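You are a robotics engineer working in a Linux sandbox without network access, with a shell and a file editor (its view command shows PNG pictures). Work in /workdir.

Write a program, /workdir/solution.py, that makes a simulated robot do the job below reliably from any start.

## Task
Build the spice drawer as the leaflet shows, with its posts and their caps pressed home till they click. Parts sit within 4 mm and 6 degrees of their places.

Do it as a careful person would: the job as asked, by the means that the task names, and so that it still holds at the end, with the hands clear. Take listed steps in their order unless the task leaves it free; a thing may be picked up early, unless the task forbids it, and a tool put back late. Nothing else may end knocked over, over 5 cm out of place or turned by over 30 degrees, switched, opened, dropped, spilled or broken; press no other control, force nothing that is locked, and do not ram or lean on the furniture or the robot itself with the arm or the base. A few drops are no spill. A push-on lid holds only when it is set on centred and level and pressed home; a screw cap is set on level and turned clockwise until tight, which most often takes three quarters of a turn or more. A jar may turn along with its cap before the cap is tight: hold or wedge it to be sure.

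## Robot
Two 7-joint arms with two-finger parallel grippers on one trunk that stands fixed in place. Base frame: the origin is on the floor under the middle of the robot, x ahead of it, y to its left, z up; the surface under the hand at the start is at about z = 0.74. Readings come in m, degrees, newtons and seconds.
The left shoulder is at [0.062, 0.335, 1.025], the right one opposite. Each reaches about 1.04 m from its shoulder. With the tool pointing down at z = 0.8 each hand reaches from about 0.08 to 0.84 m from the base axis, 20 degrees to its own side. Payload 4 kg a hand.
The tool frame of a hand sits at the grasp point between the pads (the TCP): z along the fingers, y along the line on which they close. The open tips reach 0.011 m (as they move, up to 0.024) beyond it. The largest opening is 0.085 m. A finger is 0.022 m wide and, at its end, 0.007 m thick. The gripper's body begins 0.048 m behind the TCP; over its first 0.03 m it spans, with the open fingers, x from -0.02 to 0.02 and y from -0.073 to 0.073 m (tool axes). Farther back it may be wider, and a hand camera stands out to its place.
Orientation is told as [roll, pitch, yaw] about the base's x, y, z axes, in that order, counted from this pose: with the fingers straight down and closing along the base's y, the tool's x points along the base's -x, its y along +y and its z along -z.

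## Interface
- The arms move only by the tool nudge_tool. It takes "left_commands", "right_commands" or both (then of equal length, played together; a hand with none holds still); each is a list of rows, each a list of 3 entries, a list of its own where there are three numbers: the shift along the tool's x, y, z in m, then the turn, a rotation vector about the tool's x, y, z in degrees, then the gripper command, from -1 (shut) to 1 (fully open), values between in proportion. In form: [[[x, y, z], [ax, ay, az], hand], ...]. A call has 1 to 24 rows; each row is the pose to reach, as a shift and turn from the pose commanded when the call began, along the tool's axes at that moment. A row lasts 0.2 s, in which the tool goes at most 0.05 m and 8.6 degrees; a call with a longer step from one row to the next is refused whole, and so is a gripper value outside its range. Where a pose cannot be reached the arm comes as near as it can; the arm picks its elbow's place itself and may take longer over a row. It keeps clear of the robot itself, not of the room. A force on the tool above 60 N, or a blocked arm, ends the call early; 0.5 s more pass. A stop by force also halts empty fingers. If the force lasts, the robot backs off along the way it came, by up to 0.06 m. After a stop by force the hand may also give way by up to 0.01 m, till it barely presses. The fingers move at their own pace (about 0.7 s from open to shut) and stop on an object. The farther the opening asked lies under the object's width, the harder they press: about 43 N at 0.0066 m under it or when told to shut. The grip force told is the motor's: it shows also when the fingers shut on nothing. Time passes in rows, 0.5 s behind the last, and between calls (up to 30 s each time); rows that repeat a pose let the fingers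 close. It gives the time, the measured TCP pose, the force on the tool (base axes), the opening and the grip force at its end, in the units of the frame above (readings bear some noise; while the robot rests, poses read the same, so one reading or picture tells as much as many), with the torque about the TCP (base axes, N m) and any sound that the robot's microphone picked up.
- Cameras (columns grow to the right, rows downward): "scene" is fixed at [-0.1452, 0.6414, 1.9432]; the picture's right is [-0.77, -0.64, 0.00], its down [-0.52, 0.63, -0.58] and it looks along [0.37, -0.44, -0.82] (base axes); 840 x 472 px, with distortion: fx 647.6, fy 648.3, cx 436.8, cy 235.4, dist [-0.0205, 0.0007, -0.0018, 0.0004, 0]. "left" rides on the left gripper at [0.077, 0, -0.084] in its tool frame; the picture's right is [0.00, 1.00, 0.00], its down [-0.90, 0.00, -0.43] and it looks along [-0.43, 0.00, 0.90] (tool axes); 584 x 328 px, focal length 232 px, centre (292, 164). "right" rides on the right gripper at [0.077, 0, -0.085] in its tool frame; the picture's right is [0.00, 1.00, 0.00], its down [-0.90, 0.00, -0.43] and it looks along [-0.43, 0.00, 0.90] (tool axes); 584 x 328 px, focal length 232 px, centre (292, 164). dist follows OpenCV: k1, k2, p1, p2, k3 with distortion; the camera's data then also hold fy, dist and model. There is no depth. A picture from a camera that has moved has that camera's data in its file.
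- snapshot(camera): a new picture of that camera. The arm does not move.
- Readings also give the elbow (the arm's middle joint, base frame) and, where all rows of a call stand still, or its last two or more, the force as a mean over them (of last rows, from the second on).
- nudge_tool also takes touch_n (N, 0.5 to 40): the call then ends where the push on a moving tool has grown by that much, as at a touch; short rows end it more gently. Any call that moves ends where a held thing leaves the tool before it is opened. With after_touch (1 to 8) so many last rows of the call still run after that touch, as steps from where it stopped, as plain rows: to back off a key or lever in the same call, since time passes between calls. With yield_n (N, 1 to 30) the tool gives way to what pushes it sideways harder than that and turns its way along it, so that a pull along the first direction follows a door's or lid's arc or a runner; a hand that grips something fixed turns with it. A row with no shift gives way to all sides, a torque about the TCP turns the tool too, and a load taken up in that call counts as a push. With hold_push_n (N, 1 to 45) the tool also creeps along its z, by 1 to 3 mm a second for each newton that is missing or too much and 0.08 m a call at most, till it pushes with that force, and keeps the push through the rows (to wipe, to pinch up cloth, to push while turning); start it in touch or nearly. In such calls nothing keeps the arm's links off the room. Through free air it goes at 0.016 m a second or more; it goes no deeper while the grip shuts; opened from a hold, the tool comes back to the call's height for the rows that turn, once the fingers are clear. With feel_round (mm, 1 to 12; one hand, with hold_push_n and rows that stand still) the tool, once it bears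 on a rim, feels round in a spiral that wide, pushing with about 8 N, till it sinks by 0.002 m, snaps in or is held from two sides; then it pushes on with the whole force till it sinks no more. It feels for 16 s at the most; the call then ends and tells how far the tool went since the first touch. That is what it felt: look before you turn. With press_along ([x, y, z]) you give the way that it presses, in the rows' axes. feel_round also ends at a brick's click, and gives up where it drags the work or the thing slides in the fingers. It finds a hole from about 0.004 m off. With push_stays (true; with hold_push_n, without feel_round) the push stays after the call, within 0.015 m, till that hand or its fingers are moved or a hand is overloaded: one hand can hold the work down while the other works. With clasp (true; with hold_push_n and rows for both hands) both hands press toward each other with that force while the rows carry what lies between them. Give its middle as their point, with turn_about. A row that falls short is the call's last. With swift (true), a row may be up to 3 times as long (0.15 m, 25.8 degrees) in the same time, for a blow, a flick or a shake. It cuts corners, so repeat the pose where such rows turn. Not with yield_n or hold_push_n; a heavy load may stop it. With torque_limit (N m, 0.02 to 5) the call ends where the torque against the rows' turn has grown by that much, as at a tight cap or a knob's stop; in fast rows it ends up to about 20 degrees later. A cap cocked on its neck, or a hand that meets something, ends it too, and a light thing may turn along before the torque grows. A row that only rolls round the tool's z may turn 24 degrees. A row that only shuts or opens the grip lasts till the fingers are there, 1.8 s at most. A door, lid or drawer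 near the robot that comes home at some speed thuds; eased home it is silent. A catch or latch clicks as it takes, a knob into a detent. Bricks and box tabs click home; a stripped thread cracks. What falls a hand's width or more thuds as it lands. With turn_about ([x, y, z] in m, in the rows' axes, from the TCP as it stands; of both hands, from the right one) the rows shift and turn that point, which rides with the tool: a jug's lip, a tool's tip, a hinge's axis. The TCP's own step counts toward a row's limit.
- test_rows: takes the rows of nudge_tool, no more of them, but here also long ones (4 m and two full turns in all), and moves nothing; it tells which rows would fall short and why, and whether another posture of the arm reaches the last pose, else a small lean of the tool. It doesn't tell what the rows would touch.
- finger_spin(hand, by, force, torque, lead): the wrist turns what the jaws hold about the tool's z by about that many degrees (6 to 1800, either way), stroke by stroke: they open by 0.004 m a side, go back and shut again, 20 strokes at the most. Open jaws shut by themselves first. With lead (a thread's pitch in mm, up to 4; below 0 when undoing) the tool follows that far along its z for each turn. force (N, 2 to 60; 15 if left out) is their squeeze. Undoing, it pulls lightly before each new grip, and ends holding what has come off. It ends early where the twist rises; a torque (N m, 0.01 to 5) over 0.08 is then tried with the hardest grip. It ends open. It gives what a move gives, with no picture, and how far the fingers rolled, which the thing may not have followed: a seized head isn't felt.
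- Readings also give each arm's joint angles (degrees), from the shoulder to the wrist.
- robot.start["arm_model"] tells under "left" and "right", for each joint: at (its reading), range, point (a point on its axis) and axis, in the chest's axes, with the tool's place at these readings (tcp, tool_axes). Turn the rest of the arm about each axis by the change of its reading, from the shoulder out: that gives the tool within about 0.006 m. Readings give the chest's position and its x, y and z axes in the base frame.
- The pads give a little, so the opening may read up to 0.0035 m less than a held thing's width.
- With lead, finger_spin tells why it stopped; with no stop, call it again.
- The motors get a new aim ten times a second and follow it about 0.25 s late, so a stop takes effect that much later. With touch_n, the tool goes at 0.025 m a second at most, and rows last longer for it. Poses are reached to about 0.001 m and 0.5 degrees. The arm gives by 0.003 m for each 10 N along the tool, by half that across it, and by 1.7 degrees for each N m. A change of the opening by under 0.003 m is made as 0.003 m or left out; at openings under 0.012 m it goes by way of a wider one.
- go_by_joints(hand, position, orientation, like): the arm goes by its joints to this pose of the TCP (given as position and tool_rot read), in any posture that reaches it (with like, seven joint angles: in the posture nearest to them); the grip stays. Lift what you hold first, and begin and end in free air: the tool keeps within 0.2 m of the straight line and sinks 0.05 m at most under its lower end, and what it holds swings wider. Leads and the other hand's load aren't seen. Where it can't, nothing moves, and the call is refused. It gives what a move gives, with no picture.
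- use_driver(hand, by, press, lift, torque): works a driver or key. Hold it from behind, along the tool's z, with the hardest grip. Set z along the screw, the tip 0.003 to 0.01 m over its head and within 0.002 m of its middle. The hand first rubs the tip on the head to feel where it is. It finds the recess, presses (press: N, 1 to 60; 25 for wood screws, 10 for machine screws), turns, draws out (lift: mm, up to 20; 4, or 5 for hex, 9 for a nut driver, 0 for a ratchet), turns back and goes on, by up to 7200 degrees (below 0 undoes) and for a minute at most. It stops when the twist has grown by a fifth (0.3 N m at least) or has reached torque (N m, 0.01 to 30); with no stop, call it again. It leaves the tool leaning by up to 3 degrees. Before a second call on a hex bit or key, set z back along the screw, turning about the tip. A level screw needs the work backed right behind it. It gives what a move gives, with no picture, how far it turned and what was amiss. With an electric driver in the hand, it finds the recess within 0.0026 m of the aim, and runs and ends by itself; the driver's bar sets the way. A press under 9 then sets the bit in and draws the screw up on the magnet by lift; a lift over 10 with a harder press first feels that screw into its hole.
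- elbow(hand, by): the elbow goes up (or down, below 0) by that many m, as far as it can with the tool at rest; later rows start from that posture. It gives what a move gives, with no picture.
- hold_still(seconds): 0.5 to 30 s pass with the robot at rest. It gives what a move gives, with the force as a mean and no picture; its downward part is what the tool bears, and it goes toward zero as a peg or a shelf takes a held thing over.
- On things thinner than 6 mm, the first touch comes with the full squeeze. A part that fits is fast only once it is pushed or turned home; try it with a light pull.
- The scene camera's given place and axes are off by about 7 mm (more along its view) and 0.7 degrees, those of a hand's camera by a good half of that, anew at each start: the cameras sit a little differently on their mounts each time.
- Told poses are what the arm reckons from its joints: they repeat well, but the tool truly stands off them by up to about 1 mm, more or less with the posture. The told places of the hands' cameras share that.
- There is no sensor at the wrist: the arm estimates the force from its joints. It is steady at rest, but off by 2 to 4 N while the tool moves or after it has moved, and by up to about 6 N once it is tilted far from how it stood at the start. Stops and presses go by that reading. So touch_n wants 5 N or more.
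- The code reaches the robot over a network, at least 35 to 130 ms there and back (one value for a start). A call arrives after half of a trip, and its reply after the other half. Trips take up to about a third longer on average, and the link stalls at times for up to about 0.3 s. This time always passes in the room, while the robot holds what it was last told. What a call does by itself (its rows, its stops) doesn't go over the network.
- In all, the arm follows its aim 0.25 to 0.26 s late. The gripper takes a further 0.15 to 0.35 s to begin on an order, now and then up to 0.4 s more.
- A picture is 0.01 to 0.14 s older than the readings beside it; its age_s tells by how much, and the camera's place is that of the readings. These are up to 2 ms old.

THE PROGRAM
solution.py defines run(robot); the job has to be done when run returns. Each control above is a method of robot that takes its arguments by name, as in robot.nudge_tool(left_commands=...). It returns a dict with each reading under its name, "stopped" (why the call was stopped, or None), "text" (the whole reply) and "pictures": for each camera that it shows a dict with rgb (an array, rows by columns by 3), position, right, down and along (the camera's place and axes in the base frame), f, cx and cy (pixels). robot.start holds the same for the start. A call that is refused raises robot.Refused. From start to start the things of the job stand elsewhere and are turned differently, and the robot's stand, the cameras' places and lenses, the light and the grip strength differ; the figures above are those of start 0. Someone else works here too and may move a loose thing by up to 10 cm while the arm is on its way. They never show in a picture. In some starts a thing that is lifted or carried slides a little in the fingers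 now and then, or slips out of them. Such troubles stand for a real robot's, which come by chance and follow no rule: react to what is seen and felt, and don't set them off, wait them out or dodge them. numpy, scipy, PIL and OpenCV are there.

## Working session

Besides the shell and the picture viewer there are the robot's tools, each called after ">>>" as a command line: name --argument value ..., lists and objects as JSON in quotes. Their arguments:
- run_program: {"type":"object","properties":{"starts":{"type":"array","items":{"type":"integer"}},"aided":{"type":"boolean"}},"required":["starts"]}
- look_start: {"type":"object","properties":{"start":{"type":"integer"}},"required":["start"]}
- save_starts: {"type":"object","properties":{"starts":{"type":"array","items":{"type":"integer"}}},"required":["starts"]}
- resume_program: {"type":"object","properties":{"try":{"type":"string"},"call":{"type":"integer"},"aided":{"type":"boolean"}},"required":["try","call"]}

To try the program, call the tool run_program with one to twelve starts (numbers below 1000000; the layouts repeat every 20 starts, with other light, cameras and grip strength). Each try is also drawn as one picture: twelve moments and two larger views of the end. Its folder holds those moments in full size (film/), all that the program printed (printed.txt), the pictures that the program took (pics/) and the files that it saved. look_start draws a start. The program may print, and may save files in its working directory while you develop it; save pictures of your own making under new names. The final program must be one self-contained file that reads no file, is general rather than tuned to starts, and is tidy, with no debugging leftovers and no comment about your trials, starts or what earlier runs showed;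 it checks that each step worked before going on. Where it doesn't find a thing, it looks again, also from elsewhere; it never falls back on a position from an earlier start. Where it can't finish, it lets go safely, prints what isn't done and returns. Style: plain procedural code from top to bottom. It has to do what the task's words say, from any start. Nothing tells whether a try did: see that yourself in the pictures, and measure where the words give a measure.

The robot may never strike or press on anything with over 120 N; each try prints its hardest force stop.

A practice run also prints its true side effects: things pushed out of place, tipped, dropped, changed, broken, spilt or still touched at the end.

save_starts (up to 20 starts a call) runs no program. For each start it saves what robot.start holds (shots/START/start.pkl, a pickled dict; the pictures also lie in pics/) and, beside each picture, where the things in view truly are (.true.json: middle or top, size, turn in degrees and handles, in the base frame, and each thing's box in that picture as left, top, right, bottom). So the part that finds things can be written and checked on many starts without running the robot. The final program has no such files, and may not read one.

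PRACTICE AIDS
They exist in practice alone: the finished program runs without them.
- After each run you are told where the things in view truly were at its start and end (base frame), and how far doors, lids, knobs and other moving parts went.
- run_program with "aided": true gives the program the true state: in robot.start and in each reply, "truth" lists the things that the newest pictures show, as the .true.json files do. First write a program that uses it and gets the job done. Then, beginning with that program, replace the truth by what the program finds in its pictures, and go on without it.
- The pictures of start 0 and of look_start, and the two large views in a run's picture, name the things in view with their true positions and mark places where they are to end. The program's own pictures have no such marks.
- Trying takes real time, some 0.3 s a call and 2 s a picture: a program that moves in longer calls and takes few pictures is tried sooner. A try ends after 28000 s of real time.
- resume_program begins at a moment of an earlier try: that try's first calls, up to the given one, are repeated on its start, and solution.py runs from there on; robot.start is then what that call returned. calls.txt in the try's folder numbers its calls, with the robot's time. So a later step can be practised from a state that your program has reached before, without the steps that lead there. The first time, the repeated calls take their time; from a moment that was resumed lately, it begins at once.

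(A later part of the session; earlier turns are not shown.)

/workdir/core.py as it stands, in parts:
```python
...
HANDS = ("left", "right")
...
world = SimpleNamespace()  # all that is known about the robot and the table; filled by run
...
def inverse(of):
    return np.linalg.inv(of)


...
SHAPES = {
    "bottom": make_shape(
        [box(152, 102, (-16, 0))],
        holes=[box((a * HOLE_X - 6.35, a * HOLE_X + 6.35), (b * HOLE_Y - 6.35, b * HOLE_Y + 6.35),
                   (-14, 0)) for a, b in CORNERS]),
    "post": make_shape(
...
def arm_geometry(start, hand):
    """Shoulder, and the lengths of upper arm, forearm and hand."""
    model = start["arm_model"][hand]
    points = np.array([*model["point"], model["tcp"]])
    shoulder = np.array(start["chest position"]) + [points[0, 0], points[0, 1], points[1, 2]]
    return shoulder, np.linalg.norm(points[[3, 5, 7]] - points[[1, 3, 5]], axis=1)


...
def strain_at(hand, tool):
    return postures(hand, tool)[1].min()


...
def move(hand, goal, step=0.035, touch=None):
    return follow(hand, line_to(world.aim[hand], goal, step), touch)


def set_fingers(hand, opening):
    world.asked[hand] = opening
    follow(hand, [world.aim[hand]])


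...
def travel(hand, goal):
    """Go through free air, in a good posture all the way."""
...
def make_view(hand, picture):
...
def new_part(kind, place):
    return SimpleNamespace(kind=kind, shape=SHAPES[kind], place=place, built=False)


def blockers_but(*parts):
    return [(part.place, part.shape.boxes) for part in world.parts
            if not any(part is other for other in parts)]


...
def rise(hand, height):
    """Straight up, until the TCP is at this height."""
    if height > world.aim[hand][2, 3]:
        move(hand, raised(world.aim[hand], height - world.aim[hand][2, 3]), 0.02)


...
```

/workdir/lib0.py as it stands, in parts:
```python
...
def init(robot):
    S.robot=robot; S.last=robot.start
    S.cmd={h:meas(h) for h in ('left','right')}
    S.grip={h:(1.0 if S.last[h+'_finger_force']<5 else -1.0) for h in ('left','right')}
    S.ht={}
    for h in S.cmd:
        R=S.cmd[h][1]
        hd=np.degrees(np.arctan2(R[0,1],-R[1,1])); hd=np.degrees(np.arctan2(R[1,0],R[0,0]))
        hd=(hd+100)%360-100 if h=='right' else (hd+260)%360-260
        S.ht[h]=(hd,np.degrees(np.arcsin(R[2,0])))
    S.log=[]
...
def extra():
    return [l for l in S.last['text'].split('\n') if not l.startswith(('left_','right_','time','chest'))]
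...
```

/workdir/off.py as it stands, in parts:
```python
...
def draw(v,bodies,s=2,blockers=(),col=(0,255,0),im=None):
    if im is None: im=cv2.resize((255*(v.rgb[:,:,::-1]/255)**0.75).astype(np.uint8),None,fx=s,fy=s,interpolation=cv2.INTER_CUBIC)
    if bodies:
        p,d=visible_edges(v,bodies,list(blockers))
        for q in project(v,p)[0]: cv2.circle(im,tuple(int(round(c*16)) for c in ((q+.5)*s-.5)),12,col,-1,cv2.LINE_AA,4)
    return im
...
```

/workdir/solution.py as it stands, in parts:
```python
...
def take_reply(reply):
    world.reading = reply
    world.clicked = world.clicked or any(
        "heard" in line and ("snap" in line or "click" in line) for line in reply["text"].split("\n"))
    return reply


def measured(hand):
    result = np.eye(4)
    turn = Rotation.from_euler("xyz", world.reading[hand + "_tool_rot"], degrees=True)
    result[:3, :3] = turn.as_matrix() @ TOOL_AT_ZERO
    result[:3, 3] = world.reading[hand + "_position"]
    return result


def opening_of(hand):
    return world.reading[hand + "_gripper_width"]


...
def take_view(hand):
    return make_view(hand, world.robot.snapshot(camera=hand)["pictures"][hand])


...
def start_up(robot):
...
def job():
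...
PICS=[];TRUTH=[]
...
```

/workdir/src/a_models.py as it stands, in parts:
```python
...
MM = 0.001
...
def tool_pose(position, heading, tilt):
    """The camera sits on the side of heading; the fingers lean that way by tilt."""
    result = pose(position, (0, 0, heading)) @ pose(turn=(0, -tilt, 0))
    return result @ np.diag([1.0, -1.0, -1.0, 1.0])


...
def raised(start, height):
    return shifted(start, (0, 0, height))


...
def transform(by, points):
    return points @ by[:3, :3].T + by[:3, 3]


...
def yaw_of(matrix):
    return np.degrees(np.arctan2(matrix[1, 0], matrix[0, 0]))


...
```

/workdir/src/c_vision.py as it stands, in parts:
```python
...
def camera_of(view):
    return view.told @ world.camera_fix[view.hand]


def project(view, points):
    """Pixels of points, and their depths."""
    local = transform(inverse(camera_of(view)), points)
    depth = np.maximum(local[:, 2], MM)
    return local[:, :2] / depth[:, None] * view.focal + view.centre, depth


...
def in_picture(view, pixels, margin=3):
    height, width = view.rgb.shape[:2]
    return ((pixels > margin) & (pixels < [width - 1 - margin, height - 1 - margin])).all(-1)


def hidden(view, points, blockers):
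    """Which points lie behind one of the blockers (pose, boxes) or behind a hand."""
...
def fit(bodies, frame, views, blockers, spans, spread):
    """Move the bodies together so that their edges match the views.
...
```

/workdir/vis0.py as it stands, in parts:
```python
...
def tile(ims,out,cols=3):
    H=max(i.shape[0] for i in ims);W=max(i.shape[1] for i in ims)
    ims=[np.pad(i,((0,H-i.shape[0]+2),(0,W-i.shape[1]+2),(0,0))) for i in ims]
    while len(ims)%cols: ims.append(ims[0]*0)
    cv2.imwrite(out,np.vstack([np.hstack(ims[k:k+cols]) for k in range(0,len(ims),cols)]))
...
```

View /workdir/runs/011_start61/film.png

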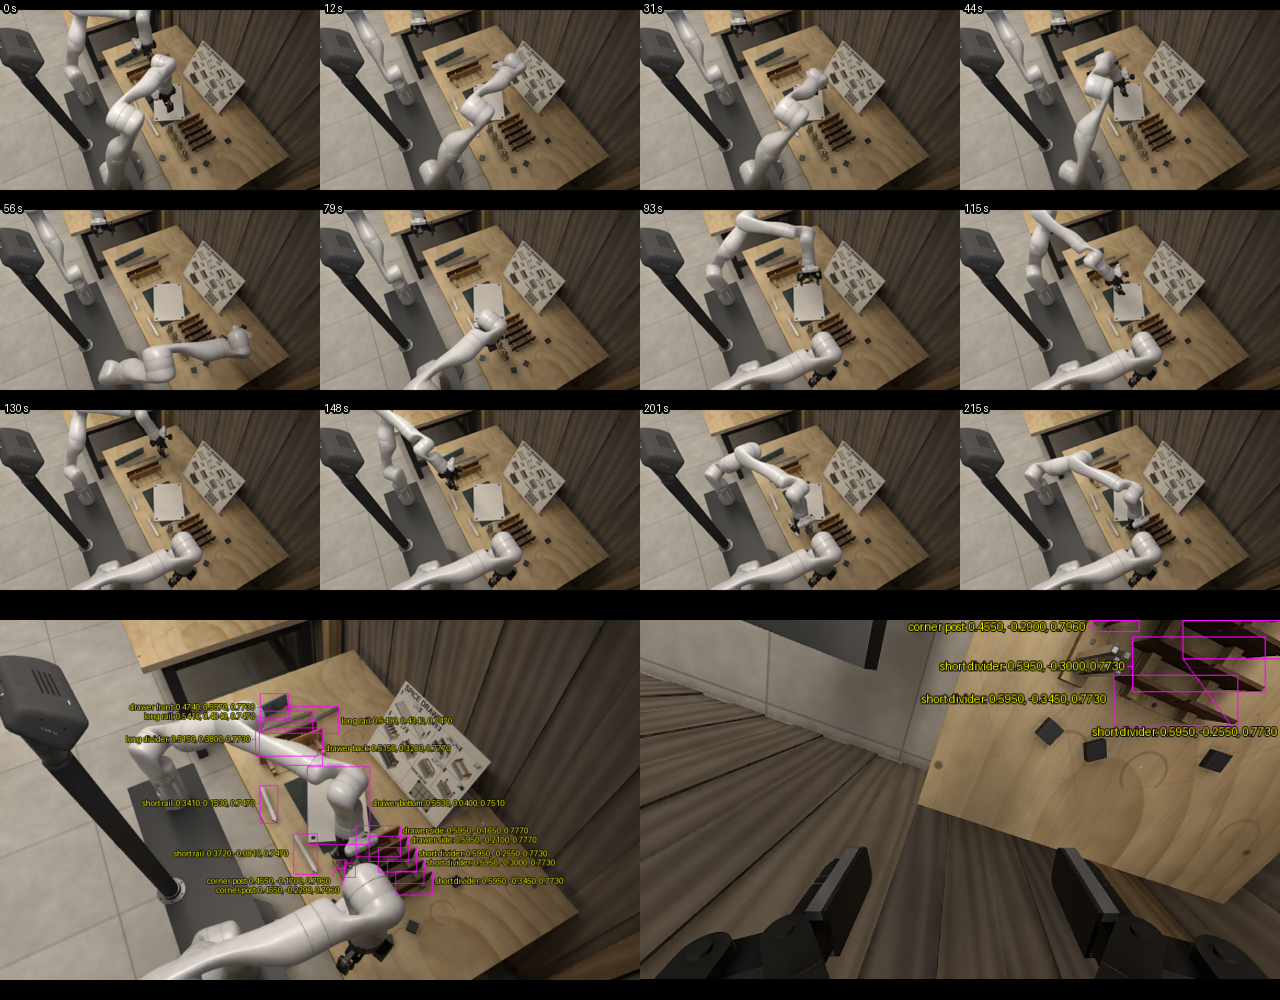

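```bash
cd /workdir; cat runs/011_start61/printed.txt; cat runs/011_start60/printed.txt | head -30; grep -v "^ *[0-9.]* \(post\|front\|back\|side\|short divider\|long divider\|long rail\|short rail\|cap\) " runs/011_start62/debug.txt | grep -v "press\|confirm" | cut -c1-150 | sed -n '1,200p'
```

```text
FAILED Trouble('the fingers do not hold the part') 1
FAILED Trouble('the long divider does not sit in its place') 12
  14.3 bottom 1.005 [ 0.59 -0.04  0.76] 93.645
  79.8 right 0.976 [ 0.59 -0.05  0.76] 93.736 [-2.16  3.6   3.21]
  86.9 bottom 0.982 [ 0.59 -0.04  0.76] 93.645
 153.8 left 0.995 [ 0.58 -0.05  0.76] 93.711 [-0.25 -1.71 -0.89]
 153.8 site [0. 0. 0.] -86.289
 153.8 BUILD post right 0.064 [ 0.51 -0.27] to [ 0.68 -0.18] heading -89.612 tilt 5.0 [ 0.    0.6  81.84] 0.04 0.04
 211.9   gripped 24.0 [ 0.38  0.21 -0.13] [0.18 0.3  0.17] [-1.1  1.4 -0.5]
 211.9   hold 0.557 273 [ 0.53 -0.16 -0.48] [-0.23 -0.04  0.03] doubt [0.36 0.07 0.43] [0.14 0.23 0.25]
 216.9   hold 0.613 271 [-0.66  0.11  0.49] [ 0.17 -0.12  0.09] doubt [0.35 0.07 0.43] [0.12 0.2  0.24]
 216.9   drawer 0.833 120 [-0.03  0.52  0.  ] 0.051
 221.8   hold 0.599 272 [ 0.7  -0.42 -0.12] [-0.01  0.11  0.03] doubt [0.35 0.07 0.42] [0.13 0.19 0.24]
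 221.8   drawer 0.95 80 [ 0.23 -0.98 -0.  ] -0.015
 226.4   lowered 1.552 [0.3 0.2] [-1.  -0.3 -0.1] [0.04 0.14 0.07]
 230.9   seated [ 0.3  -0.3   0.05]
 236.3   drawer 0.724 87 [0.24 1.66 0.  ] 0.323
 236.3   placed post 0.75 252 [-0.1  -1.03 -0.16] [0.   0.   0.18]
 236.3 BUILD post right 0.291 [ 0.51 -0.39] to [0.66 0.1 ] heading 89.245 tilt 15.0 [-1.64  0.   81.11] 0.04 0.04
 262.4   gripped 24.0 [-0.6   0.12 -0.46] [ 0.3   0.   -0.02] [-1.4  0.7  1.4]
 262.4   hold 0.606 277 [0.38 0.64 0.25] [0.26 0.05 0.08] doubt [0.34 0.07 0.44] [0.14 0.2  0.24]
 274.0   hold 0.662 278 [-0.09 -0.57 -0.31] [ 0.06 -0.08  0.08] doubt [0.33 0.06 0.45] [0.12 0.17 0.23]
 274.0   drawer 0.776 255 [ 1.14 -0.71 -0.  ] -0.25
 278.9   hold 0.669 281 [-0.37 -0.02  0.3 ] [-0.05  0.2   0.11] doubt [0.35 0.06 0.43] [0.13 0.18 0.23]
 278.9   drawer 0.977 44 [ 0.44 -0.58  0.  ] 0.007
 283.0   lowered 0.843 [-0.54  0.42] [-1.  -0.1  0. ] [0.01 0.1  0.04]
 292.1   seated [-0.54 -0.28 -0.96]
 296.6   drawer 0.699 332 [-0.28  1.46 -0.  ] 0.056
 296.6   placed post 0.717 269 [ 0.3  -1.41 -0.1 ] [-0.    0.    0.47]
 296.6 BUILD post right 0.064 [ 0.51 -0.33] to [ 0.51 -0.19] heading 90.365 tilt 15.0 [-0.   -1.64 81.11] 0.04 0.04
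 317.0   gripped 24.0 [-0.52 -0.   -0.33] [-0.03  0.    0.12] [-0.4 -0.1  0.8]
 317.0   hold 0.647 275 [0.18 0.57 0.05] [0.28 0.08 0.07] doubt [0.34 0.06 0.43] [0.14 0.2  0.24]
 320.6   hold 0.635 277 [ 0.07 -0.03 -0.06] [-0.   -0.11 -0.04] doubt [0.32 0.06 0.41] [0.14 0.2  0.23]
 320.6   drawer 0.679 324 [ 0.2  -0.67  0.  ] 0.406
 325.5   hold 0.657 277 [ 0.1  -0.32  0.06] [0.02 0.05 0.02] doubt [0.33 0.06 0.42] [0.13 0.19 0.23]
 325.5   drawer 0.712 153 [-0.14  0.1   0.  ] 0.04
 328.7   lowered 11.737 [ 0.55 -0.01] [-0.9  0.6  1. ] [-0.15 -0.01  0.07]
 329.8   lowered 11.437 [ 0.25 -0.01] [-0.9  0.7  0.7] [-0.14  0.1   0.07]
 331.3   hold 0.645 273 [-0.43 -0.08 -0.06] [ 0.05 -0.02  0.01] doubt [0.34 0.06 0.44] [0.14 0.2  0.23]
 331.3   drawer 0.742 151 [-0.32 -0.18  0.  ] -0.019
 334.6   lowered 10.584 [-0.47 -0.37] [-1.6  0.3  0.4] [-0.04  0.07 -0.03]
 335.8   lowered 9.784 [-1.07 -0.07] [-1.8  0.7  0.3] [-0.15  0.13 -0.05]
 337.3   hold 0.664 274 [ 0.16  0.23 -0.05] [-0.01 -0.   -0.  ] doubt [0.33 0.06 0.42] [0.14 0.19 0.23]
 337.3   drawer 0.69 155 [ 0.21 -0.07  0.  ] 0.028
 340.6   lowered 11.973 [ 0.45 -0.35] [-0.9  0.8  0.2] [-0.21  0.12  0.02]
 341.8   lowered 11.973 [ 0.35 -0.35] [0.3 1.1 0.7] [-0.26  0.26  0.06]
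 343.3   hold 0.647 275 [ 0.26 -0.03 -0.43] [-0.03 -0.02  0.04] doubt [0.34 0.06 0.43] [0.14 0.2  0.23]
 343.3   drawer 0.748 151 [ 0.66 -0.03  0.  ] 0.052
 347.3   lowered 1.755 [ 0.42 -0.06] [-0.7  1.7  1.1] [-0.24  0.18  0.09]
 351.8   seated [0.42 0.34 0.56]
 356.9   drawer 0.718 308 [-0.46  0.56  0.  ] -0.286
 356.9   placed post 0.642 268 [-0.6  -0.47  0.26] [-0.    0.    0.04]
 356.9 BUILD post right 0.067 [ 0.51 -0.45] to [0.49 0.09] heading 89.647 tilt 15.0 [-1.64 -0.   81.11] 0.04 0.04
 371.8   gripped 24.0 [ 0.08 -0.08  0.34] [ 0.04 -0.2  -0.16] [-0.6  0.4 -0.5]
 371.8   hold 0.658 272 [0.27 0.38 0.14] [0.23 0.11 0.15] doubt [0.34 0.06 0.42] [0.13 0.2  0.23]
 379.3   hold 0.612 273 [ 0.02  0.14 -0.3 ] [ 0.1  -0.16  0.09] doubt [0.36 0.06 0.45] [0.13 0.19 0.23]
 379.3   drawer 0.632 337 [ 1.25 -0.25  0.  ] 0.184
 384.2   hold 0.658 272 [-0.19  0.16  0.15] [-0.09  0.1   0.05] doubt [0.36 0.06 0.44] [0.14 0.17 0.23]
 384.2   drawer 0.738 164 [ 0.22 -0.45 -0.  ] 0.084
 387.8   lowered 9.445 [-0.32  0.92] [-1.7  1.4 -1.8] [-0.19  0.02 -0.08]
 389.4   lowered 1.145 [-0.32  0.62] [-0.9  0.2  1.2] [-0.09  0.22  0.01]
 394.7   seated [-0.32  0.32  0.14]
 399.3   drawer 0.607 318 [-0.72  0.72  0.  ] -0.288
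 399.3   placed post 0.691 243 [-0.61 -1.17 -2.75] [0.   0.   0.01]
 399.3 BUILD front left 0.345 [0.56 0.18] to [ 0.5  -0.05] heading 0.109 tilt 15.0 [29.44  0.   65.42] 0.022 0.022
 428.8   gripped 5.9 [ 1.15  0.06 -2.88] [-0.21  0.2   0.04] [-1.5 -0.2  5.7]
 428.8   hold 0.86 43 [ 0.56 -0.5  -0.89] [ 0.01 -0.79 -0.08] doubt [0.2  0.15 0.57] [0.29 0.35 0.18]
 437.3   hold 0.792 48 [-0.49  0.36  0.18] [-0.05  0.11  0.05] doubt [0.21 0.14 0.51] [0.29 0.32 0.18]
 437.3   drawer 0.624 417 [-1.09  0.11  0.  ] -0.014
 438.4   hold 0.884 43 [-0.14 -0.28  0.02] [-0.04  0.09  0.03] doubt [0.21 0.16 0.52] [0.29 0.33 0.19]
 438.4   drawer 0.672 412 [ 0.02 -0.1   0.  ] 0.045
 448.4   lowered 0.67 [-0.33 -0.64] [-0.2  0.   0.5] [-0.01 -0.15 -0.12]
 448.4   seated [-0.33 -0.64  0.67]
 452.7   drawer 0.683 520 [-0.48 -0.21  0.  ] -0.207
 452.7   placed front 0.804 56 [ 0.23  0.32 -3.  ] [-0.    0.    0.07]
 452.7 BUILD back left 0.389 [0.56 0.23] to [ 0.67 -0.04] heading 0.023 tilt 15.0 [-29.44   0.    65.42] 0.022 0.022
 469.3   gripped 5.9 [ 0.37 -0.2   0.12] [ 0.09 -0.4   0.05] [-0.6 -1.9  0. ]
 469.3   hold 0.886 44 [-0.21 -0.4   0.11] [ 0.03  0.02 -0.08] doubt [0.36 0.16 0.66] [0.28 0.32 0.18]
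 478.5   hold 0.932 44 [-0.61  0.16 -0.66] [ 0.08 -0.1  -0.01] doubt [0.4  0.14 0.81] [0.27 0.31 0.16]
 478.5   drawer 0.676 612 [-0.23 -0.03  0.  ] -0.069
 479.6   hold 0.917 48 [0.41 0.12 0.56] [0.06 0.04 0.05] doubt [0.22 0.13 0.53] [0.27 0.31 0.17]
 479.6   drawer 0.693 612 [-0.46  0.15  0.  ] 0.148
 489.4   lowered -0.116 [ 0.73 -0.44] [ 4.2 -0.5  1.7] [ 0.02  0.04 -0.18]
 489.4   seated [ 0.73 -0.44 -0.12]
 495.1   drawer 0.655 695 [0.42 0.66 0.  ] 0.096
 495.1   placed back 0.682 179 [-0.47 -0.68  0.15] [-0.   -0.   -0.43]
 495.1 BUILD side right 0.189 [ 0.65 -0.31] to [ 0.59 -0.18] heading -0.007 tilt 15.0 [29.44 -0.   65.42] 0.022 0.022
 524.0   gripped 5.9 [-0.07 -0.16 -0.52] [-0.2   0.2  -0.01] [-1.2 -0.4 -1.1]
 524.0   hold 0.625 16 [ 0.79 -0.27 -1.41] [-0.    0.02  0.04] doubt [0.56 0.19 0.97] [0.3  0.62 0.25]
 527.5   hold 0.733 15 [-0.06 -0.01 -0.48] [-0.   -1.29  0.01] doubt [0.42 0.18 0.97] [0.3  0.62 0.25]
 527.5   drawer 0.728 709 [0.6 0.  0. ] -0.131
 528.6   hold 0.737 19 [-0.32  0.34  2.11] [-0.   -0.01 -0.01] doubt [0.47 0.15 0.96] [0.29 0.62 0.22]
 528.6   drawer 0.778 632 [ 0.09 -0.35 -0.  ] -0.028
 538.4   lowered 0.157 [-0.03 -0.55] [-3.1  0.4 -2.4] [-0.34 -0.21 -0.03]
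 538.4   seated [-0.03 -0.55  0.16]
 542.5   drawer 0.74 857 [-0.17  0.66  0.  ] -0.028
 542.5   placed side 1.0 31 [ 0.12 -1.14 -0.15] [-0.   -0.   -0.03]
 542.5 BUILD side right 0.117 [ 0.65 -0.26] to [0.58 0.09] heading -0.052 tilt 15.0 [29.44 -0.   65.42] 0.022 0.022
 556.8   gripped 5.9 [-0.19 -0.3   0.18] [-0.15  0.2  -0.2 ] [-1.4  0.3 -0.5]
 556.8   hold 0.619 21 [ 0.46 -0.03 -0.69] [-0.01 -1.24  0.02] doubt [0.55 0.16 0.96] [0.29 0.62 0.22]
 562.3   hold 0.667 21 [-0.55 -0.02  1.47] [-0.   -0.03 -0.  ] doubt [0.54 0.15 0.96] [0.29 0.62 0.21]
 562.3   drawer 0.684 580 [ 0.37 -0.26  0.  ] -0.058
 563.4   hold 0.737 19 [-0.26 -0.11  0.73] [-0.   -0.01 -0.  ] doubt [0.46 0.15 0.95] [0.29 0.62 0.21]
 563.4   drawer 0.721 559 [-0.07  0.    0.  ] -0.065
 571.1   lowered 26.91 [ 0.14 -0.55] [-3.1 -2.2 -0.1] [-0.06 -0.1  -0.04]
 574.0   lowered 0.11 [ 0.24 -0.55] [ 0.   0.  -0.9] [-0.29  0.13  0.02]
 574.0   seated [ 0.24 -0.55  0.11]
 578.9   drawer 0.675 668 [0.35 0.38 0.  ] -0.054
 578.9   placed side 1.0 32 [-0.38 -1.23 -0.18] [-0.    0.    0.17]
 578.9 BUILD short divider right 0.19 [ 0.65 -0.44] to [ 0.59 -0.11] heading 0.048 tilt 15.0 [29.45 -0.   57.4 ] 0.021 0.021
 598.3   gripped 4.9 [-0.35  0.61 -0.31] [-0.11  0.2  -0.34] [-2.  -0.4 -0.4]
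 598.3   hold 0.525 59 [-0.43 -0.13  1.96] [ 0.09 -0.04 -0.05] doubt [0.31 0.14 0.45] [0.23 0.59 0.21]
 604.0   hold 0.55 40 [-0.05  0.13  0.24] [-0.03 -1.22 -0.01] doubt [0.3  0.15 0.47] [0.29 0.59 0.21]
 604.0   drawer 0.747 786 [ 0.34 -0.29  0.  ] 0.21
 606.1   hold 0.606 66 [-0.69  0.    0.85] [ 0.04 -1.3  -0.1 ] doubt [0.3  0.14 0.43] [0.22 0.59 0.19]
 606.1   drawer 0.717 647 [-0.07 -0.21 -0.  ] 0.01
 609.9   lowered 60.045 [0.18 0.08] [-2.1 -0.1  1.9] [-0.03 -0.12 -0.03]
 611.2   lowered 60.045 [0.48 0.18] [-0.5  0.4  1.5] [-0.08  0.09 -0.07]
 612.7   hold 0.515 66 [-2.01 -0.05  1.44] [0.02 0.01 0.07] doubt [0.34 0.14 0.45] [0.22 0.59 0.19]
 612.7   drawer 0.709 639 [-0.02  0.28 -0.  ] -0.002
 616.4   lowered 58.456 [0.42 0.05] [-2.2 -0.4  2. ] [ 0.09 -0.14  0.  ]
 617.7   lowered 58.156 [0.52 0.45] [-2.   1.3  0.9] [-0.1  -0.2  -0.03]
 619.2   hold 0.833 36 [-0.44 -0.07  0.27] [ 0.03 -0.08  0.02] doubt [0.34 0.15 0.48] [0.22 0.59 0.23]
 619.2   drawer 0.766 659 [0.01 0.01 0.  ] -0.013
 623.1   lowered 57.872 [1.39 1.59] [-2.   0.7  0.4] [-0.01 -0.15  0.16]
 624.4   lowered 57.372 [0.89 1.39] [-2.3  1.   0.1] [-0.15 -0.26  0.07]
 626.0   hold 0.656 61 [0.09 0.36 0.39] [ 0.03 -0.1   0.01] doubt [0.41 0.14 0.47] [0.22 0.59 0.18]
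 626.0   drawer 0.729 641 [ 0.04 -0.16 -0.  ] -0.004
 629.9   lowered 57.137 [ 1.48 -0.5 ] [-1.9 -0.7  0.9] [ 0.08 -0.17  0.03]
 631.2   lowered 56.837 [ 1.88 -0.2 ] [-0.9 -0.4  1.1] [ 0.09 -0.02 -0.05]
 632.7   hold 0.778 27 [-0.34 -0.13  0.03] [-0.   -0.02  0.11] doubt [0.34 0.17 0.46] [0.29 0.59 0.22]
 632.7   drawer 0.713 647 [ 0.01 -0.09 -0.  ] -0.003
 636.7   lowered 57.106 [ 0.35 -0.49] [-1.3  0.7  1.3] [-0.06 -0.04  0.05]
 637.9   lowered 57.206 [ 0.15 -0.29] [-2.3  0.8  0.6] [-0.05 -0.16 -0.01]
 639.4   hold 0.597 62 [ 0.46 -0.02 -0.08] [-0.03 -0.05 -0.02] doubt [0.35 0.14 0.47] [0.22 0.59 0.17]
 639.4   drawer 0.75 660 [0.16 0.23 0.  ] -0.014
 643.3   lowered 57.425 [ 1.1  -0.46] [-2.8  0.4 -0.4] [-0.05 -0.3   0.  ]
 644.5   lowered 57.125 [ 0.7  -0.26] [-1.9  0.1  1. ] [ 0.06 -0.23  0.02]
 646.1   hold 0.725 40 [-0.35 -0.25  0.14] [ 0.05 -0.1  -0.03] doubt [0.37 0.15 0.46] [0.22 0.59 0.22]
 646.1   drawer 0.743 645 [-0.1  -0.09 -0.  ] -0.011
 650.0   lowered 56.79 [1.16 0.69] [-2.6  0.1  0.7] [-0.04 -0.23  0.  ]
 651.2   lowered 56.69 [1.06 0.59] [-1.9  0.5  1.5] [-0.12 -0.13 -0.03]
 653.0   hold 0.617 60 [ 0.23  0.79 -0.17] [ 0.04 -0.06 -0.11] doubt [0.34 0.15 0.45] [0.22 0.59 0.19]
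 653.0   drawer 0.756 643 [ 0.09 -0.07 -0.  ] 0.02
 657.1   lowered 55.127 [-0.48  0.29] [-2.2 -0.3  0.7] [-0.01  0.02  0.11]
 658.2   lowered 54.627 [-0.78  0.39] [-1.9 -0.1 -1.9] [ 0.   -0.22  0.01]
 660.0   hold 0.613 62 [ 0.16 -0.51 -0.03] [ 0.02 -0.02  0.06] doubt [0.38 0.14 0.46] [0.22 0.59 0.19]
 660.0   drawer 0.751 647 [0.05 0.12 0.  ] -0.002
 663.9   lowered 57.006 [-0.4  -0.06] [-1.6 -0.4  0.4] [ 0.08 -0.12  0.04]
 665.1   lowered 57.206 [0.4  0.04] [-3.3  0.   0.7] [ 0.04 -0.41 -0.05]
 666.7   hold 0.609 64 [ 0.04 -0.05  0.49] [-0.03 -0.03  0.08] doubt [0.37 0.14 0.45] [0.21 0.59 0.17]
 666.7   drawer 0.761 649 [ 0.24  0.01 -0.  ] -0.004
 670.7   lowered 56.154 [ 1.4  -0.55] [-1.9 -1.2  2. ] [ 0.03 -0.18 -0.03]
 671.9   lowered 55.954 [ 1.2  -0.25] [-2.6  0.   2. ] [-0.01 -0.21 -0.09]
Traceback (most recent call last):
  File "solution.py", line 1359, in run
    try: job()
         ~~~^^
  File "solution.py", line 1339, in job
    build_in(kind, place)
    ~~~~~~~~^^^^^^^^^^^^^
  File "solution.py", line 1318, in build_in
    insert(part, plan, place)
    ~~~~~~^^^^^^^^^^^^^^^^^^^
  File "solution.py", line 1190, in insert
    raise Trouble(f"the {part.kind} does not go in")
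<run_path>.Trouble: the short divider does not go in
```

```bash
cd /workdir; cat vis0.py | grep -n "def tile" -A14; cat > lg.py <<'EOF'
import pickle,glob,time,sys
from core import *
from off import draw,tile,tpose,layout_truth
np.set_printoptions(precision=2,suppress=True,linewidth=170)
def load(d):
    D=pickle.load(open(d+'/log.pkl','rb'))
    world.camera_fix=D['fix']; world.white=D['white']
    world.arms={h:arm_geometry(D['start'],h) for h in HANDS}
    return D
def view_of(D,i):
    e=D['log'][i]; world.reading=e['read']
    pic={**e['pic'],'rgb':cv2.imdecode(e['pic']['rgb'],1)}
    v=make_view(e['hand'],pic); v.e=e
    world.parts=[]
    for k,p,b in e['parts']:
        q=new_part(k,p); q.built=b; world.parts.append(q)
    return v
def overlay(v,s=3,held=True):
    b=[(p.shape,p.place) for p in world.parts if p.built]
    h=v.e['held']; hb=[]
    if h and h[1]==v.hand: hb=[(SHAPES[h[0]],v.tool@inverse(h[2]))]
    im=draw(v,b,s,[(p,sh.boxes) for sh,p in hb])
    if hb: im=draw(v,hb,s,(),(0,0,255),im)
    return im
def at(D,t):
    return int(np.argmin([abs(e['read']['time']-t) for e in D['log']]))
EOF
cat > t20.py <<'EOF'
from lg import *
D=load(sys.argv[1]); ims=[]
for t in sys.argv[2:]:
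    v=view_of(D,at(D,float(t))); ims.append(overlay(v,2))
cv2.imwrite('o.png',np.vstack(ims))
EOF
python3 t20.py runs/011_start62 606.1 632.7
```

```text
57:def tile(ims,out,cols=3):
58-    H=max(i.shape[0] for i in ims);W=max(i.shape[1] for i in ims)
59-    ims=[np.pad(i,((0,H-i.shape[0]+2),(0,W-i.shape[1]+2),(0,0))) for i in ims]
60-    while len(ims)%cols: ims.append(ims[0]*0)
61-    cv2.imwrite(out,np.vstack([np.hstack(ims[k:k+cols]) for k in range(0,len(ims),cols)]))
62-def cal0(h): return pickle.load(open(f'cal_0_{h}.pkl','rb'))
```

View /workdir/o.png

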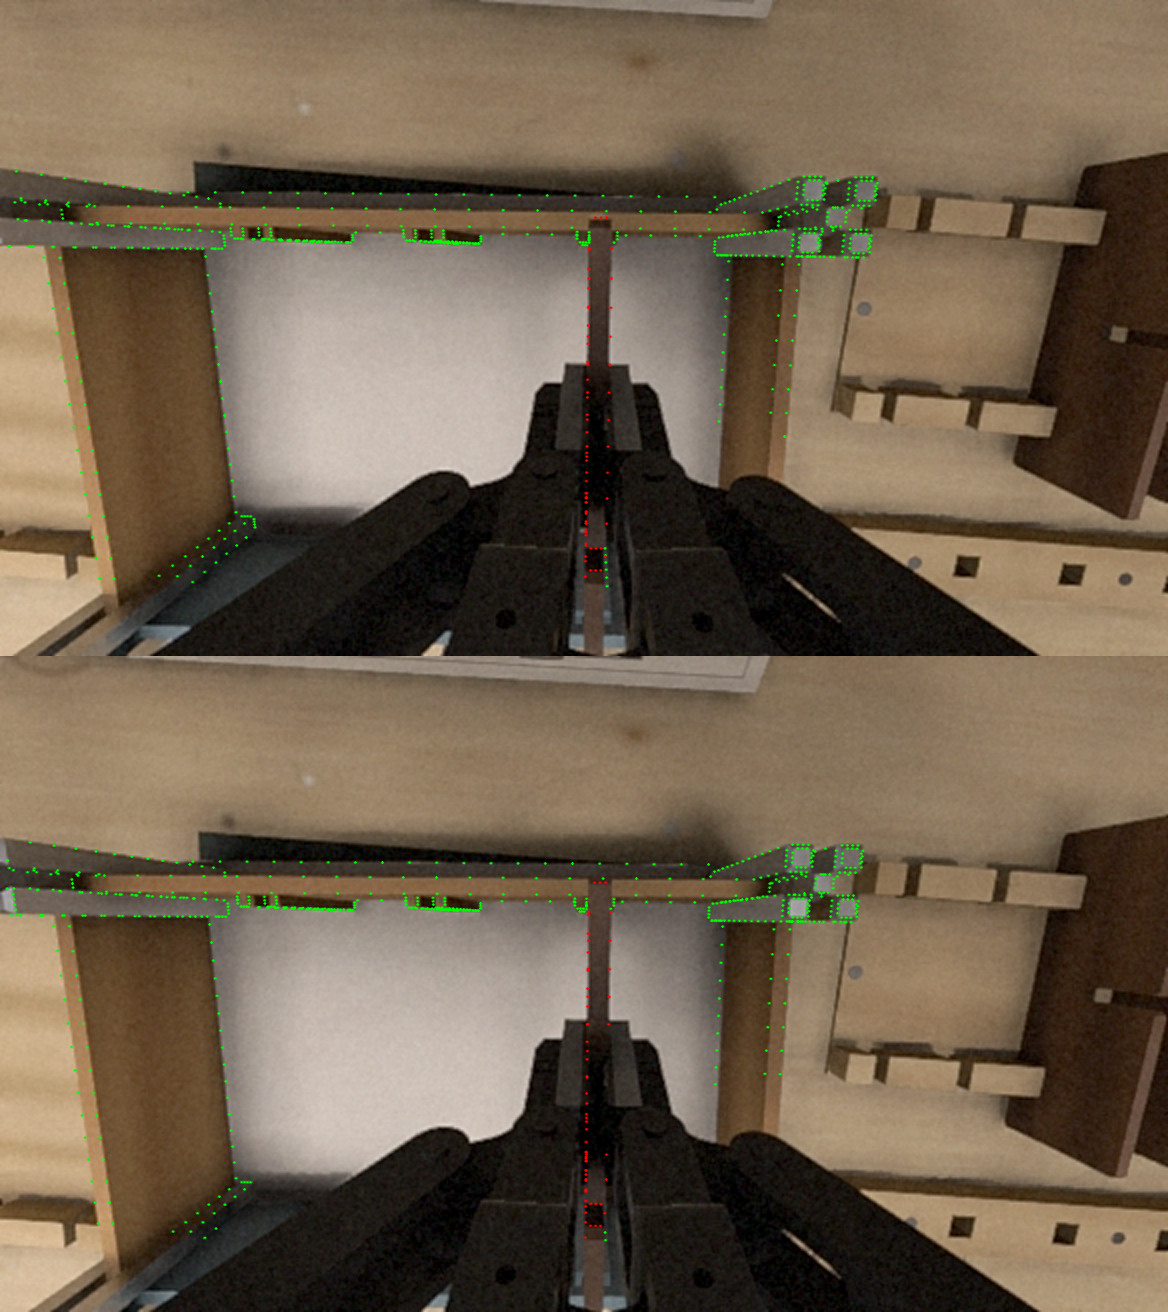

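```bash
cd /workdir; cat > t21.py <<'EOF'
from lg import *
D=load(sys.argv[1]); ims=[]
for i,e in enumerate(D['log']):
    v=view_of(D,i)
    for p in world.parts:
        if p.kind in('front','back'):
            for x in (-65,0,65):
                q=transform(p.place,np.array([[x*MM,5*MM,55*MM]]))
                px,d=project(v,q); cam=transform(inverse(p.place),camera_of(v)[:3,3])
                if in_picture(v,px,25)[0] and d[0]<0.2 and cam[1]>0.03 and not (e['held'] and e['held'][0]==p.kind) and not hidden(v,q+p.place[:3,1]*0.005,blockers_but(p))[0]:
                    ims.append((d[0],i,p.kind,x,px[0],cam*1e3))
ims.sort(key=lambda a:a[0])
out=[]
for d,i,k,x,px,cam in ims[:12]:
    print(round(d,3),i,D['log'][i]['read']['time'],k,x,cam)
    v=view_of(D,i); c=np.int32(px); im=v.rgb[max(c[1]-24,0):c[1]+24,c[0]-24:c[0]+24,::-1]
    im=np.uint8(255*(im/im.max())**0.7)
    out.append(cv2.resize(im,None,fx=7,fy=7,interpolation=cv2.INTER_CUBIC))
tile(out,'o.png',4)
EOF
python3 t21.py runs/011_start60
```

```text
0.117 59 454.2 back -65 [-82.54  51.94 170.96]
```

```bash
cd /workdir; cat build.py; cat > dbg.py <<'EOF'
import pickle, traceback, sys, base64, zlib
LOG=[];PICS=[];TRUTH=[]
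def note(tag,part):
    LOG.append(dict(tag=tag,kind=part.kind,place=part.place.copy(),time=world.reading['time'],n=len(PICS),truth=TRUTH[-1] if TRUTH else None))
def take_view(h):
    r=world.robot.snapshot(camera=h); pic=r['pictures'][h]
    if r.get('truth'): TRUTH.append(r['truth'])
    PICS.append(dict(hand=h,tag='',pic={**pic,'rgb':cv2.imencode('.png',np.uint8(pic['rgb']))[1]},read={k:v for k,v in world.reading.items() if k!='pictures'},truth=r.get('truth'),
       parts=[(p.kind,p.place.copy(),p.built) for p in world.parts],held=world.held and (world.held[0].kind,world.held[1].hand,world.held[1].grasp.tool.copy())))
    return make_view(h,pic)
class Proxy:
    def __init__(s,robot,n=0): s.r=robot; s.start=robot.start; s.Refused=robot.Refused; s.n=n; s.f=open('replies.txt','w')
    def __getattr__(s,name):
        def call(**k):
            try: r=getattr(s.r,name)(**k)
            except s.Refused as e:
                s.n+=1; print(s.n,name,'REFUSED',str(e)[:200],file=s.f); raise
            s.n+=1
            if name!='snapshot':
                h=k.get('hand') or ('left' if 'left_commands' in k else 'right')
                heard=[l for l in r['text'].split('\n') if 'heard' in l]
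                print(s.n,r['time'],name[:5],h,r[h+'_position'],r[h+'_force'],r[h+'_moment'],r[h+'_gripper_width'],r[h+'_finger_force'],r['stopped'] or '',*heard,file=s.f)
                if r['stopped'] and 'touch_n' not in k or any('snap' not in l for l in heard) or 'left the tool' in (r['stopped'] or ''): print('   !!',s.n,r['time'],r['stopped'],heard)
            return r
        return call
def checkpoint():
    d={k:v for k,v in vars(world).items() if k not in('robot','reading')}
    open('ck_%04d.pkl'%world.robot.n,'wb').write(zlib.compress(pickle.dumps(d))); print('CK',world.robot.n,world.reading['time'])
RESUME=None
def run(robot):
    np.set_printoptions(suppress=True,precision=2,linewidth=200)
    out=sys.stdout; sys.stdout=open('debug.txt','w'); msg='DONE'
    try:
        if RESUME:
            vars(world).update(pickle.loads(zlib.decompress(base64.b64decode(RESUME[1]))))
            world.robot=Proxy(robot,RESUME[0]); world.reading=robot.start
            for p in world.parts: p.shape=SHAPES[p.kind]
            if 'left_position' not in world.reading or True: take_reply(world.robot.hold_still(seconds=0.5))
            resumed()
        else:
            start_up(Proxy(robot)); job()
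    except Exception as e:
        traceback.print_exc(file=sys.stdout); msg='FAILED '+repr(e)
    sys.stdout.close(); sys.stdout=out; world.robot.f.close()
    print(msg,sum(p.built for p in world.parts))
    pickle.dump(dict(log=PICS,notes=LOG,fix=world.camera_fix,white=world.white,start={k:v for k,v in robot.start.items() if k!='pictures'}),open('log.pkl','wb'))
def resumed(): assemble()
EOF
cat > mkres.py <<'EOF'
# usage: mkres.py checkpoint.pkl [extra.py]
import sys,base64,subprocess,re
subprocess.run(['python3','build.py','dbg.py'])
n=int(re.findall(r'\d+',sys.argv[1])[-1])
s=open('solution.py').read()+'\nRESUME=(%d,%r)\n'%(n,base64.b64encode(open(sys.argv[1],'rb').read()))
if len(sys.argv)>2: s+=open(sys.argv[2]).read()
open('solution.py','w').write(s)
EOF
grep -n "57[0-9]\.[0-9] s" runs/011_start62/calls.txt; head -3 runs/011_start62/calls.txt
cat > mkck.py <<'EOF'
from lg import *
import zlib
D=load('runs/011_start62'); v=view_of(D,at(D,578.9))
for p in world.parts:
    if p.kind=='side': p.built=True
d=dict(clicked=False,parts=world.parts,fixed=[],busy='right',held=None,aim={h:measured(h) for h in HANDS},asked={h:0.022 for h in HANDS},arms=world.arms,camera_fix=world.camera_fix,white=world.white)
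open('ck_%s.pkl'%sys.argv[1],'wb').write(zlib.compress(pickle.dumps(d)))
EOF
```

```text
import sys,glob
s=''.join(open(f).read() for f in sorted(glob.glob('src/[a-y]_*.py')))
open('core.py','w').write(s)
for t in sys.argv[1:]: s+='\n\n'+open(t).read()
open('solution.py','w').write(s)
351:351 571.1 s nudge_tool
352:352 574.0 s nudge_tool
353:353 575.2 s nudge_tool
354:354 576.9 s nudge_tool
355:355 578.9 s go_by_joints
356:356 579.0 s snapshot
1 2.4 s go_by_joints
2 5.2 s go_by_joints
3 7.3 s go_by_joints
```

```bash
cd /workdir; python3 mkck.py 356; cat > ex1.py <<'EOF'

def resumed():
    h='right'; B=world.parts[0].place
    set_fingers(h,0.04)
    for b in (1,-1):
        for head,x,y,tilt in ((90*b,0,0.0,0),(90*b,0.02,0.03*b,15),(90*b,-0.065,0.02*b,10),(90*b+50,0.03,0.0,10)):
            t=B@tool_pose((x,y,0.075),head,tilt)
            if not np.isfinite(strain_at(h,t)): print('skip',b,head); continue
            travel(h,raised(t,0.07)); take_view(h)
            move(h,t,0.01,touch=9); take_view(h); rise(h,t[2,3]+0.07)
EOF
python3 mkres.py ck_356.pkl ex1.py
```

```text
(no output)
```

>>> resume_program --try "011_start62" --call 356 --aided true

```text
start 62: the program ran to its end; ended at 661 s after 48 calls; force stops 0; side effects: none; picture: runs/012_start62/film.png
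truly, at the start (base frame, m): drawer bottom middle [0.585, -0.046, 0.751], turned -86.0 degrees; drawer front middle [0.565, 0.168, 0.777], turned 0.0 degrees; drawer back middle [0.565, 0.228, 0.777], turned -180.0 degrees; drawer side middle [0.645, -0.265, 0.777], turned 0.0 degrees; long rail middle [0.633, 0.327, 0.747], turned -6.0 degrees; short rail middle [0.408, 0.08, 0.747], turned -92.0 degrees; drawer side middle [0.645, -0.31, 0.777], turned 0.0 degrees; long rail middle [0.619, 0.498, 0.747], turned -23.0 degrees; short rail middle [0.393, -0.188, 0.747], turned -102.0 degrees; short divider middle [0.645, -0.355, 0.773], turned 0.0 degrees; short divider middle [0.645, -0.4, 0.773], turned 0.0 degrees; short divider middle [0.645, -0.445, 0.773], turned 0.0 degrees; long divider middle [0.565, 0.28, 0.773], turned 0.0 degrees; corner post middle [0.505, -0.27, 0.796], turned -90.0 degrees; corner post middle [0.505, -0.33, 0.796], turned -90.0 degrees; corner post middle [0.505, -0.39, 0.796], turned -90.0 degrees
truly, at the end (base frame, m): drawer bottom middle [0.585, -0.046, 0.751], turned -86.0 degrees; drawer front middle [0.491, -0.052, 0.792], turned -86.0 degrees; drawer back middle [0.668, -0.04, 0.792], turned 94.0 degrees; drawer side middle [0.577, 0.09, 0.792], turned 4.0 degrees; long rail middle [0.633, 0.327, 0.747], turned -6.0 degrees; short rail middle [0.408, 0.08, 0.747], turned -92.0 degrees; drawer side middle [0.595, -0.181, 0.792], turned 4.0 degrees; long rail middle [0.619, 0.498, 0.747], turned -23.0 degrees; short rail middle [0.393, -0.188, 0.747], turned -102.0 degrees; short divider middle [0.645, -0.355, 0.773], turned 0.0 degrees; short divider middle [0.645, -0.4, 0.773], turned 0.0 degrees; short divider middle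 [0.645, -0.445, 0.773], turned 0.0 degrees; long divider middle [0.565, 0.28, 0.773], turned 0.0 degrees; corner post middle [0.68, -0.176, 0.799], turned -86.0 degrees; corner post middle [0.508, -0.188, 0.799], turned -85.0 degrees; corner post middle [0.662, 0.095, 0.799], turned -176.0 degrees
DONE 9
```

```bash
cd /workdir; cat runs/012_start62/debug.txt; python3 t21.py runs/012_start62
```

```text
0.105 15 659.7 front 65 [ 74.77  52.1  171.15]
0.106 7 610.2 back 0 [ 15.67  50.89 170.67]
0.119 15 659.7 front 0 [ 74.77  52.1  171.15]
0.119 7 610.2 back -65 [ 15.67  50.89 170.67]
0.122 7 610.2 front -65 [-15.43 121.11 170.67]
0.132 15 659.7 front -65 [ 74.77  52.1  171.15]
0.16 1 587.8 front 0 [ -2.94 158.01 159.34]
0.173 14 656.2 front 65 [ 74.56  51.92 241.35]
0.174 6 606.8 back 0 [ 15.49  51.19 241.16]
0.186 14 656.2 front 0 [ 74.56  51.92 241.35]
0.187 6 606.8 back -65 [ 15.49  51.19 241.16]
0.19 6 606.8 front -65 [-15.25 120.81 241.16]
```

View /workdir/o.png

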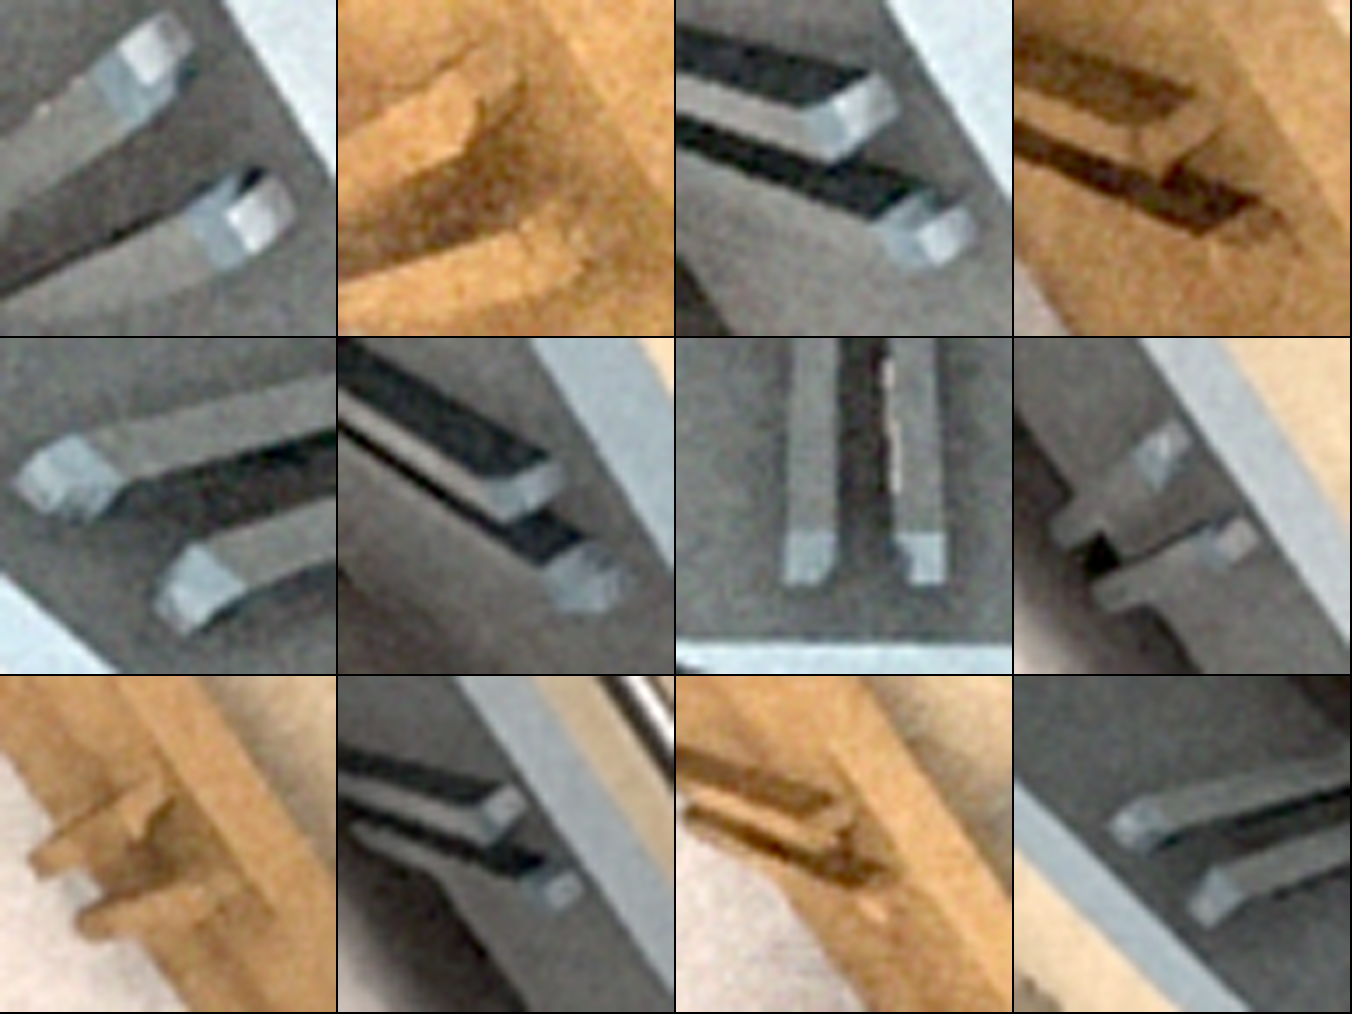

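```bash
cd /workdir; cat > t22.py <<'EOF'
from lg import *
D=load('runs/012_start62')
V=[view_of(D,i) for i in range(len(D['log']))]
built=[p for p in world.parts if p.built]
B=world.parts[0].place
for i,v in enumerate(V):
    near=B
    r=fit([(p.shape,p.place) for p in built if p.kind in('bottom','post')],B,[v],blockers_but(*[p for p in built if p.kind in('bottom','post')]),[3*MM,3*MM,0,0,0,1],[3*MM,3*MM,1e-5,1e-3,1e-3,1])
    s=(inverse(B)@r.motion@B); line='%2d drawer %.2f %s %.2f'%(i,r.share,s[:2,3]*1e3,yaw_of(s))
    for p in built:
        if p.kind in('front','back'):
            q=fit([(p.shape,r.motion@p.place)],r.motion@p.place,[v],[(r.motion@a,b) for a,b in blockers_but(p)],[4*MM,MM,0,0,0,0],[3*MM,MM,1e-5,1e-3,1e-3,0.3])
            m=inverse(r.motion@B)@q.motion@r.motion@p.place
            line+=' | %s %.2f %3d %s %.2f'%(p.kind,q.share,q.count,m[:2,3]*1e3,q.doubt[0]*1e3)
    print(line)
for p in built: print(p.kind,(inverse(B)@p.place)[:3,3]*1e3)
ims=[overlay(V[i],4) for i in (15,1)]
cv2.imwrite('o.png',np.vstack([ims[0][:760,500:2000],ims[1][760:1312,400:1900]]))
EOF
python3 t22.py
```

```text
 0 drawer 0.67 [-0.12  0.35] 0.11 | front 0.73  97 [  1.18 -87.  ] 0.18 | back 0.77 232 [ 0.48 85.47] 0.19
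 1 drawer 0.70 [-0.21 -0.11] 0.04 | front 0.71  56 [  1.43 -86.19] 0.17 | back 0.71 194 [ 0.58 85.56] 0.12
 2 drawer 0.75 [-0.34  0.56] 0.08 | front 0.58  36 [ -3.46 -86.86] 0.33 | back 0.84 181 [ 0.64 85.52] 0.23
 3 drawer 0.75 [-0.2   0.53] 0.10 | front 0.00   0 [  0.23 -86.  ] 3.00 | back 0.85 199 [ 0.98 85.51] 0.13
 4 drawer 0.76 [-0.21  0.41] 0.07 | front 0.73  89 [  1.13 -86.63] 0.18 | back 0.88 229 [-0.12 85.5 ] 0.23
 5 drawer 0.80 [-0.08  0.63] 0.07 | front 0.67  27 [  1.43 -86.64] 0.32 | back 0.86 189 [ 0.56 85.49] 0.14
 6 drawer 0.68 [-0.08  0.16] 0.24 | front 0.74 208 [  0.84 -86.34] 0.12 | back 0.70 231 [ 0.51 85.72] 0.14
 7 drawer 0.79 [-0.2   0.16] 0.22 | front 0.73 112 [  0.76 -86.33] 0.12 | back 0.64 175 [ 0.55 85.75] 0.11
 8 drawer 0.73 [ 0.17 -0.29] 0.03 | front 0.69 242 [  0.69 -85.77] 0.18 | back 0.88  96 [-0.01 86.88] 0.19
 9 drawer 0.87 [ 0.2  -0.46] -0.00 | front 0.59 201 [  0.93 -86.12] 0.12 | back 0.89  55 [-0.15 86.93] 0.16
10 drawer 0.74 [ 0.06 -0.71] 0.06 | front 0.61 236 [  0.85 -85.84] 0.22 | back 0.87  53 [-0.18 87.11] 0.22
11 drawer 0.78 [ 0.6  -0.84] -0.03 | front 0.62 240 [  0.83 -85.99] 0.16 | back 0.00   0 [ 0.47 86.  ] 3.00
12 drawer 0.79 [ 0.13 -0.29] 0.13 | front 0.69 239 [  0.27 -86.01] 0.19 | back 0.81  85 [ 0.14 86.82] 0.19
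13 drawer 0.79 [-0.19 -0.46] 0.25 | front 0.64 210 [  0.48 -86.24] 0.17 | back 0.68  28 [ 0.51 86.6 ] 0.29
14 drawer 0.62 [-0.06 -0.15] 0.24 | front 0.71 274 [  0.89 -86.46] 0.13 | back 0.76 168 [ 0.43 85.95] 0.17
15 drawer 0.60 [ 0.44 -0.78] 0.42 | front 0.67 252 [  0.36 -86.05] 0.09 | back 0.84  51 [ 0.4  85.75] 0.18
bottom [0. 0. 0.]
post [136.59 -85.58  -0.  ]
post [137.64  85.64  -0.  ]
post [-134.52   86.19    0.  ]
post [-135.23  -85.33   -0.  ]
front [  0.23 -86.     0.  ]
back [ 0.47 86.    0.  ]
side [136.     0.12   0.  ]
side [-136.    0.    0.]
```

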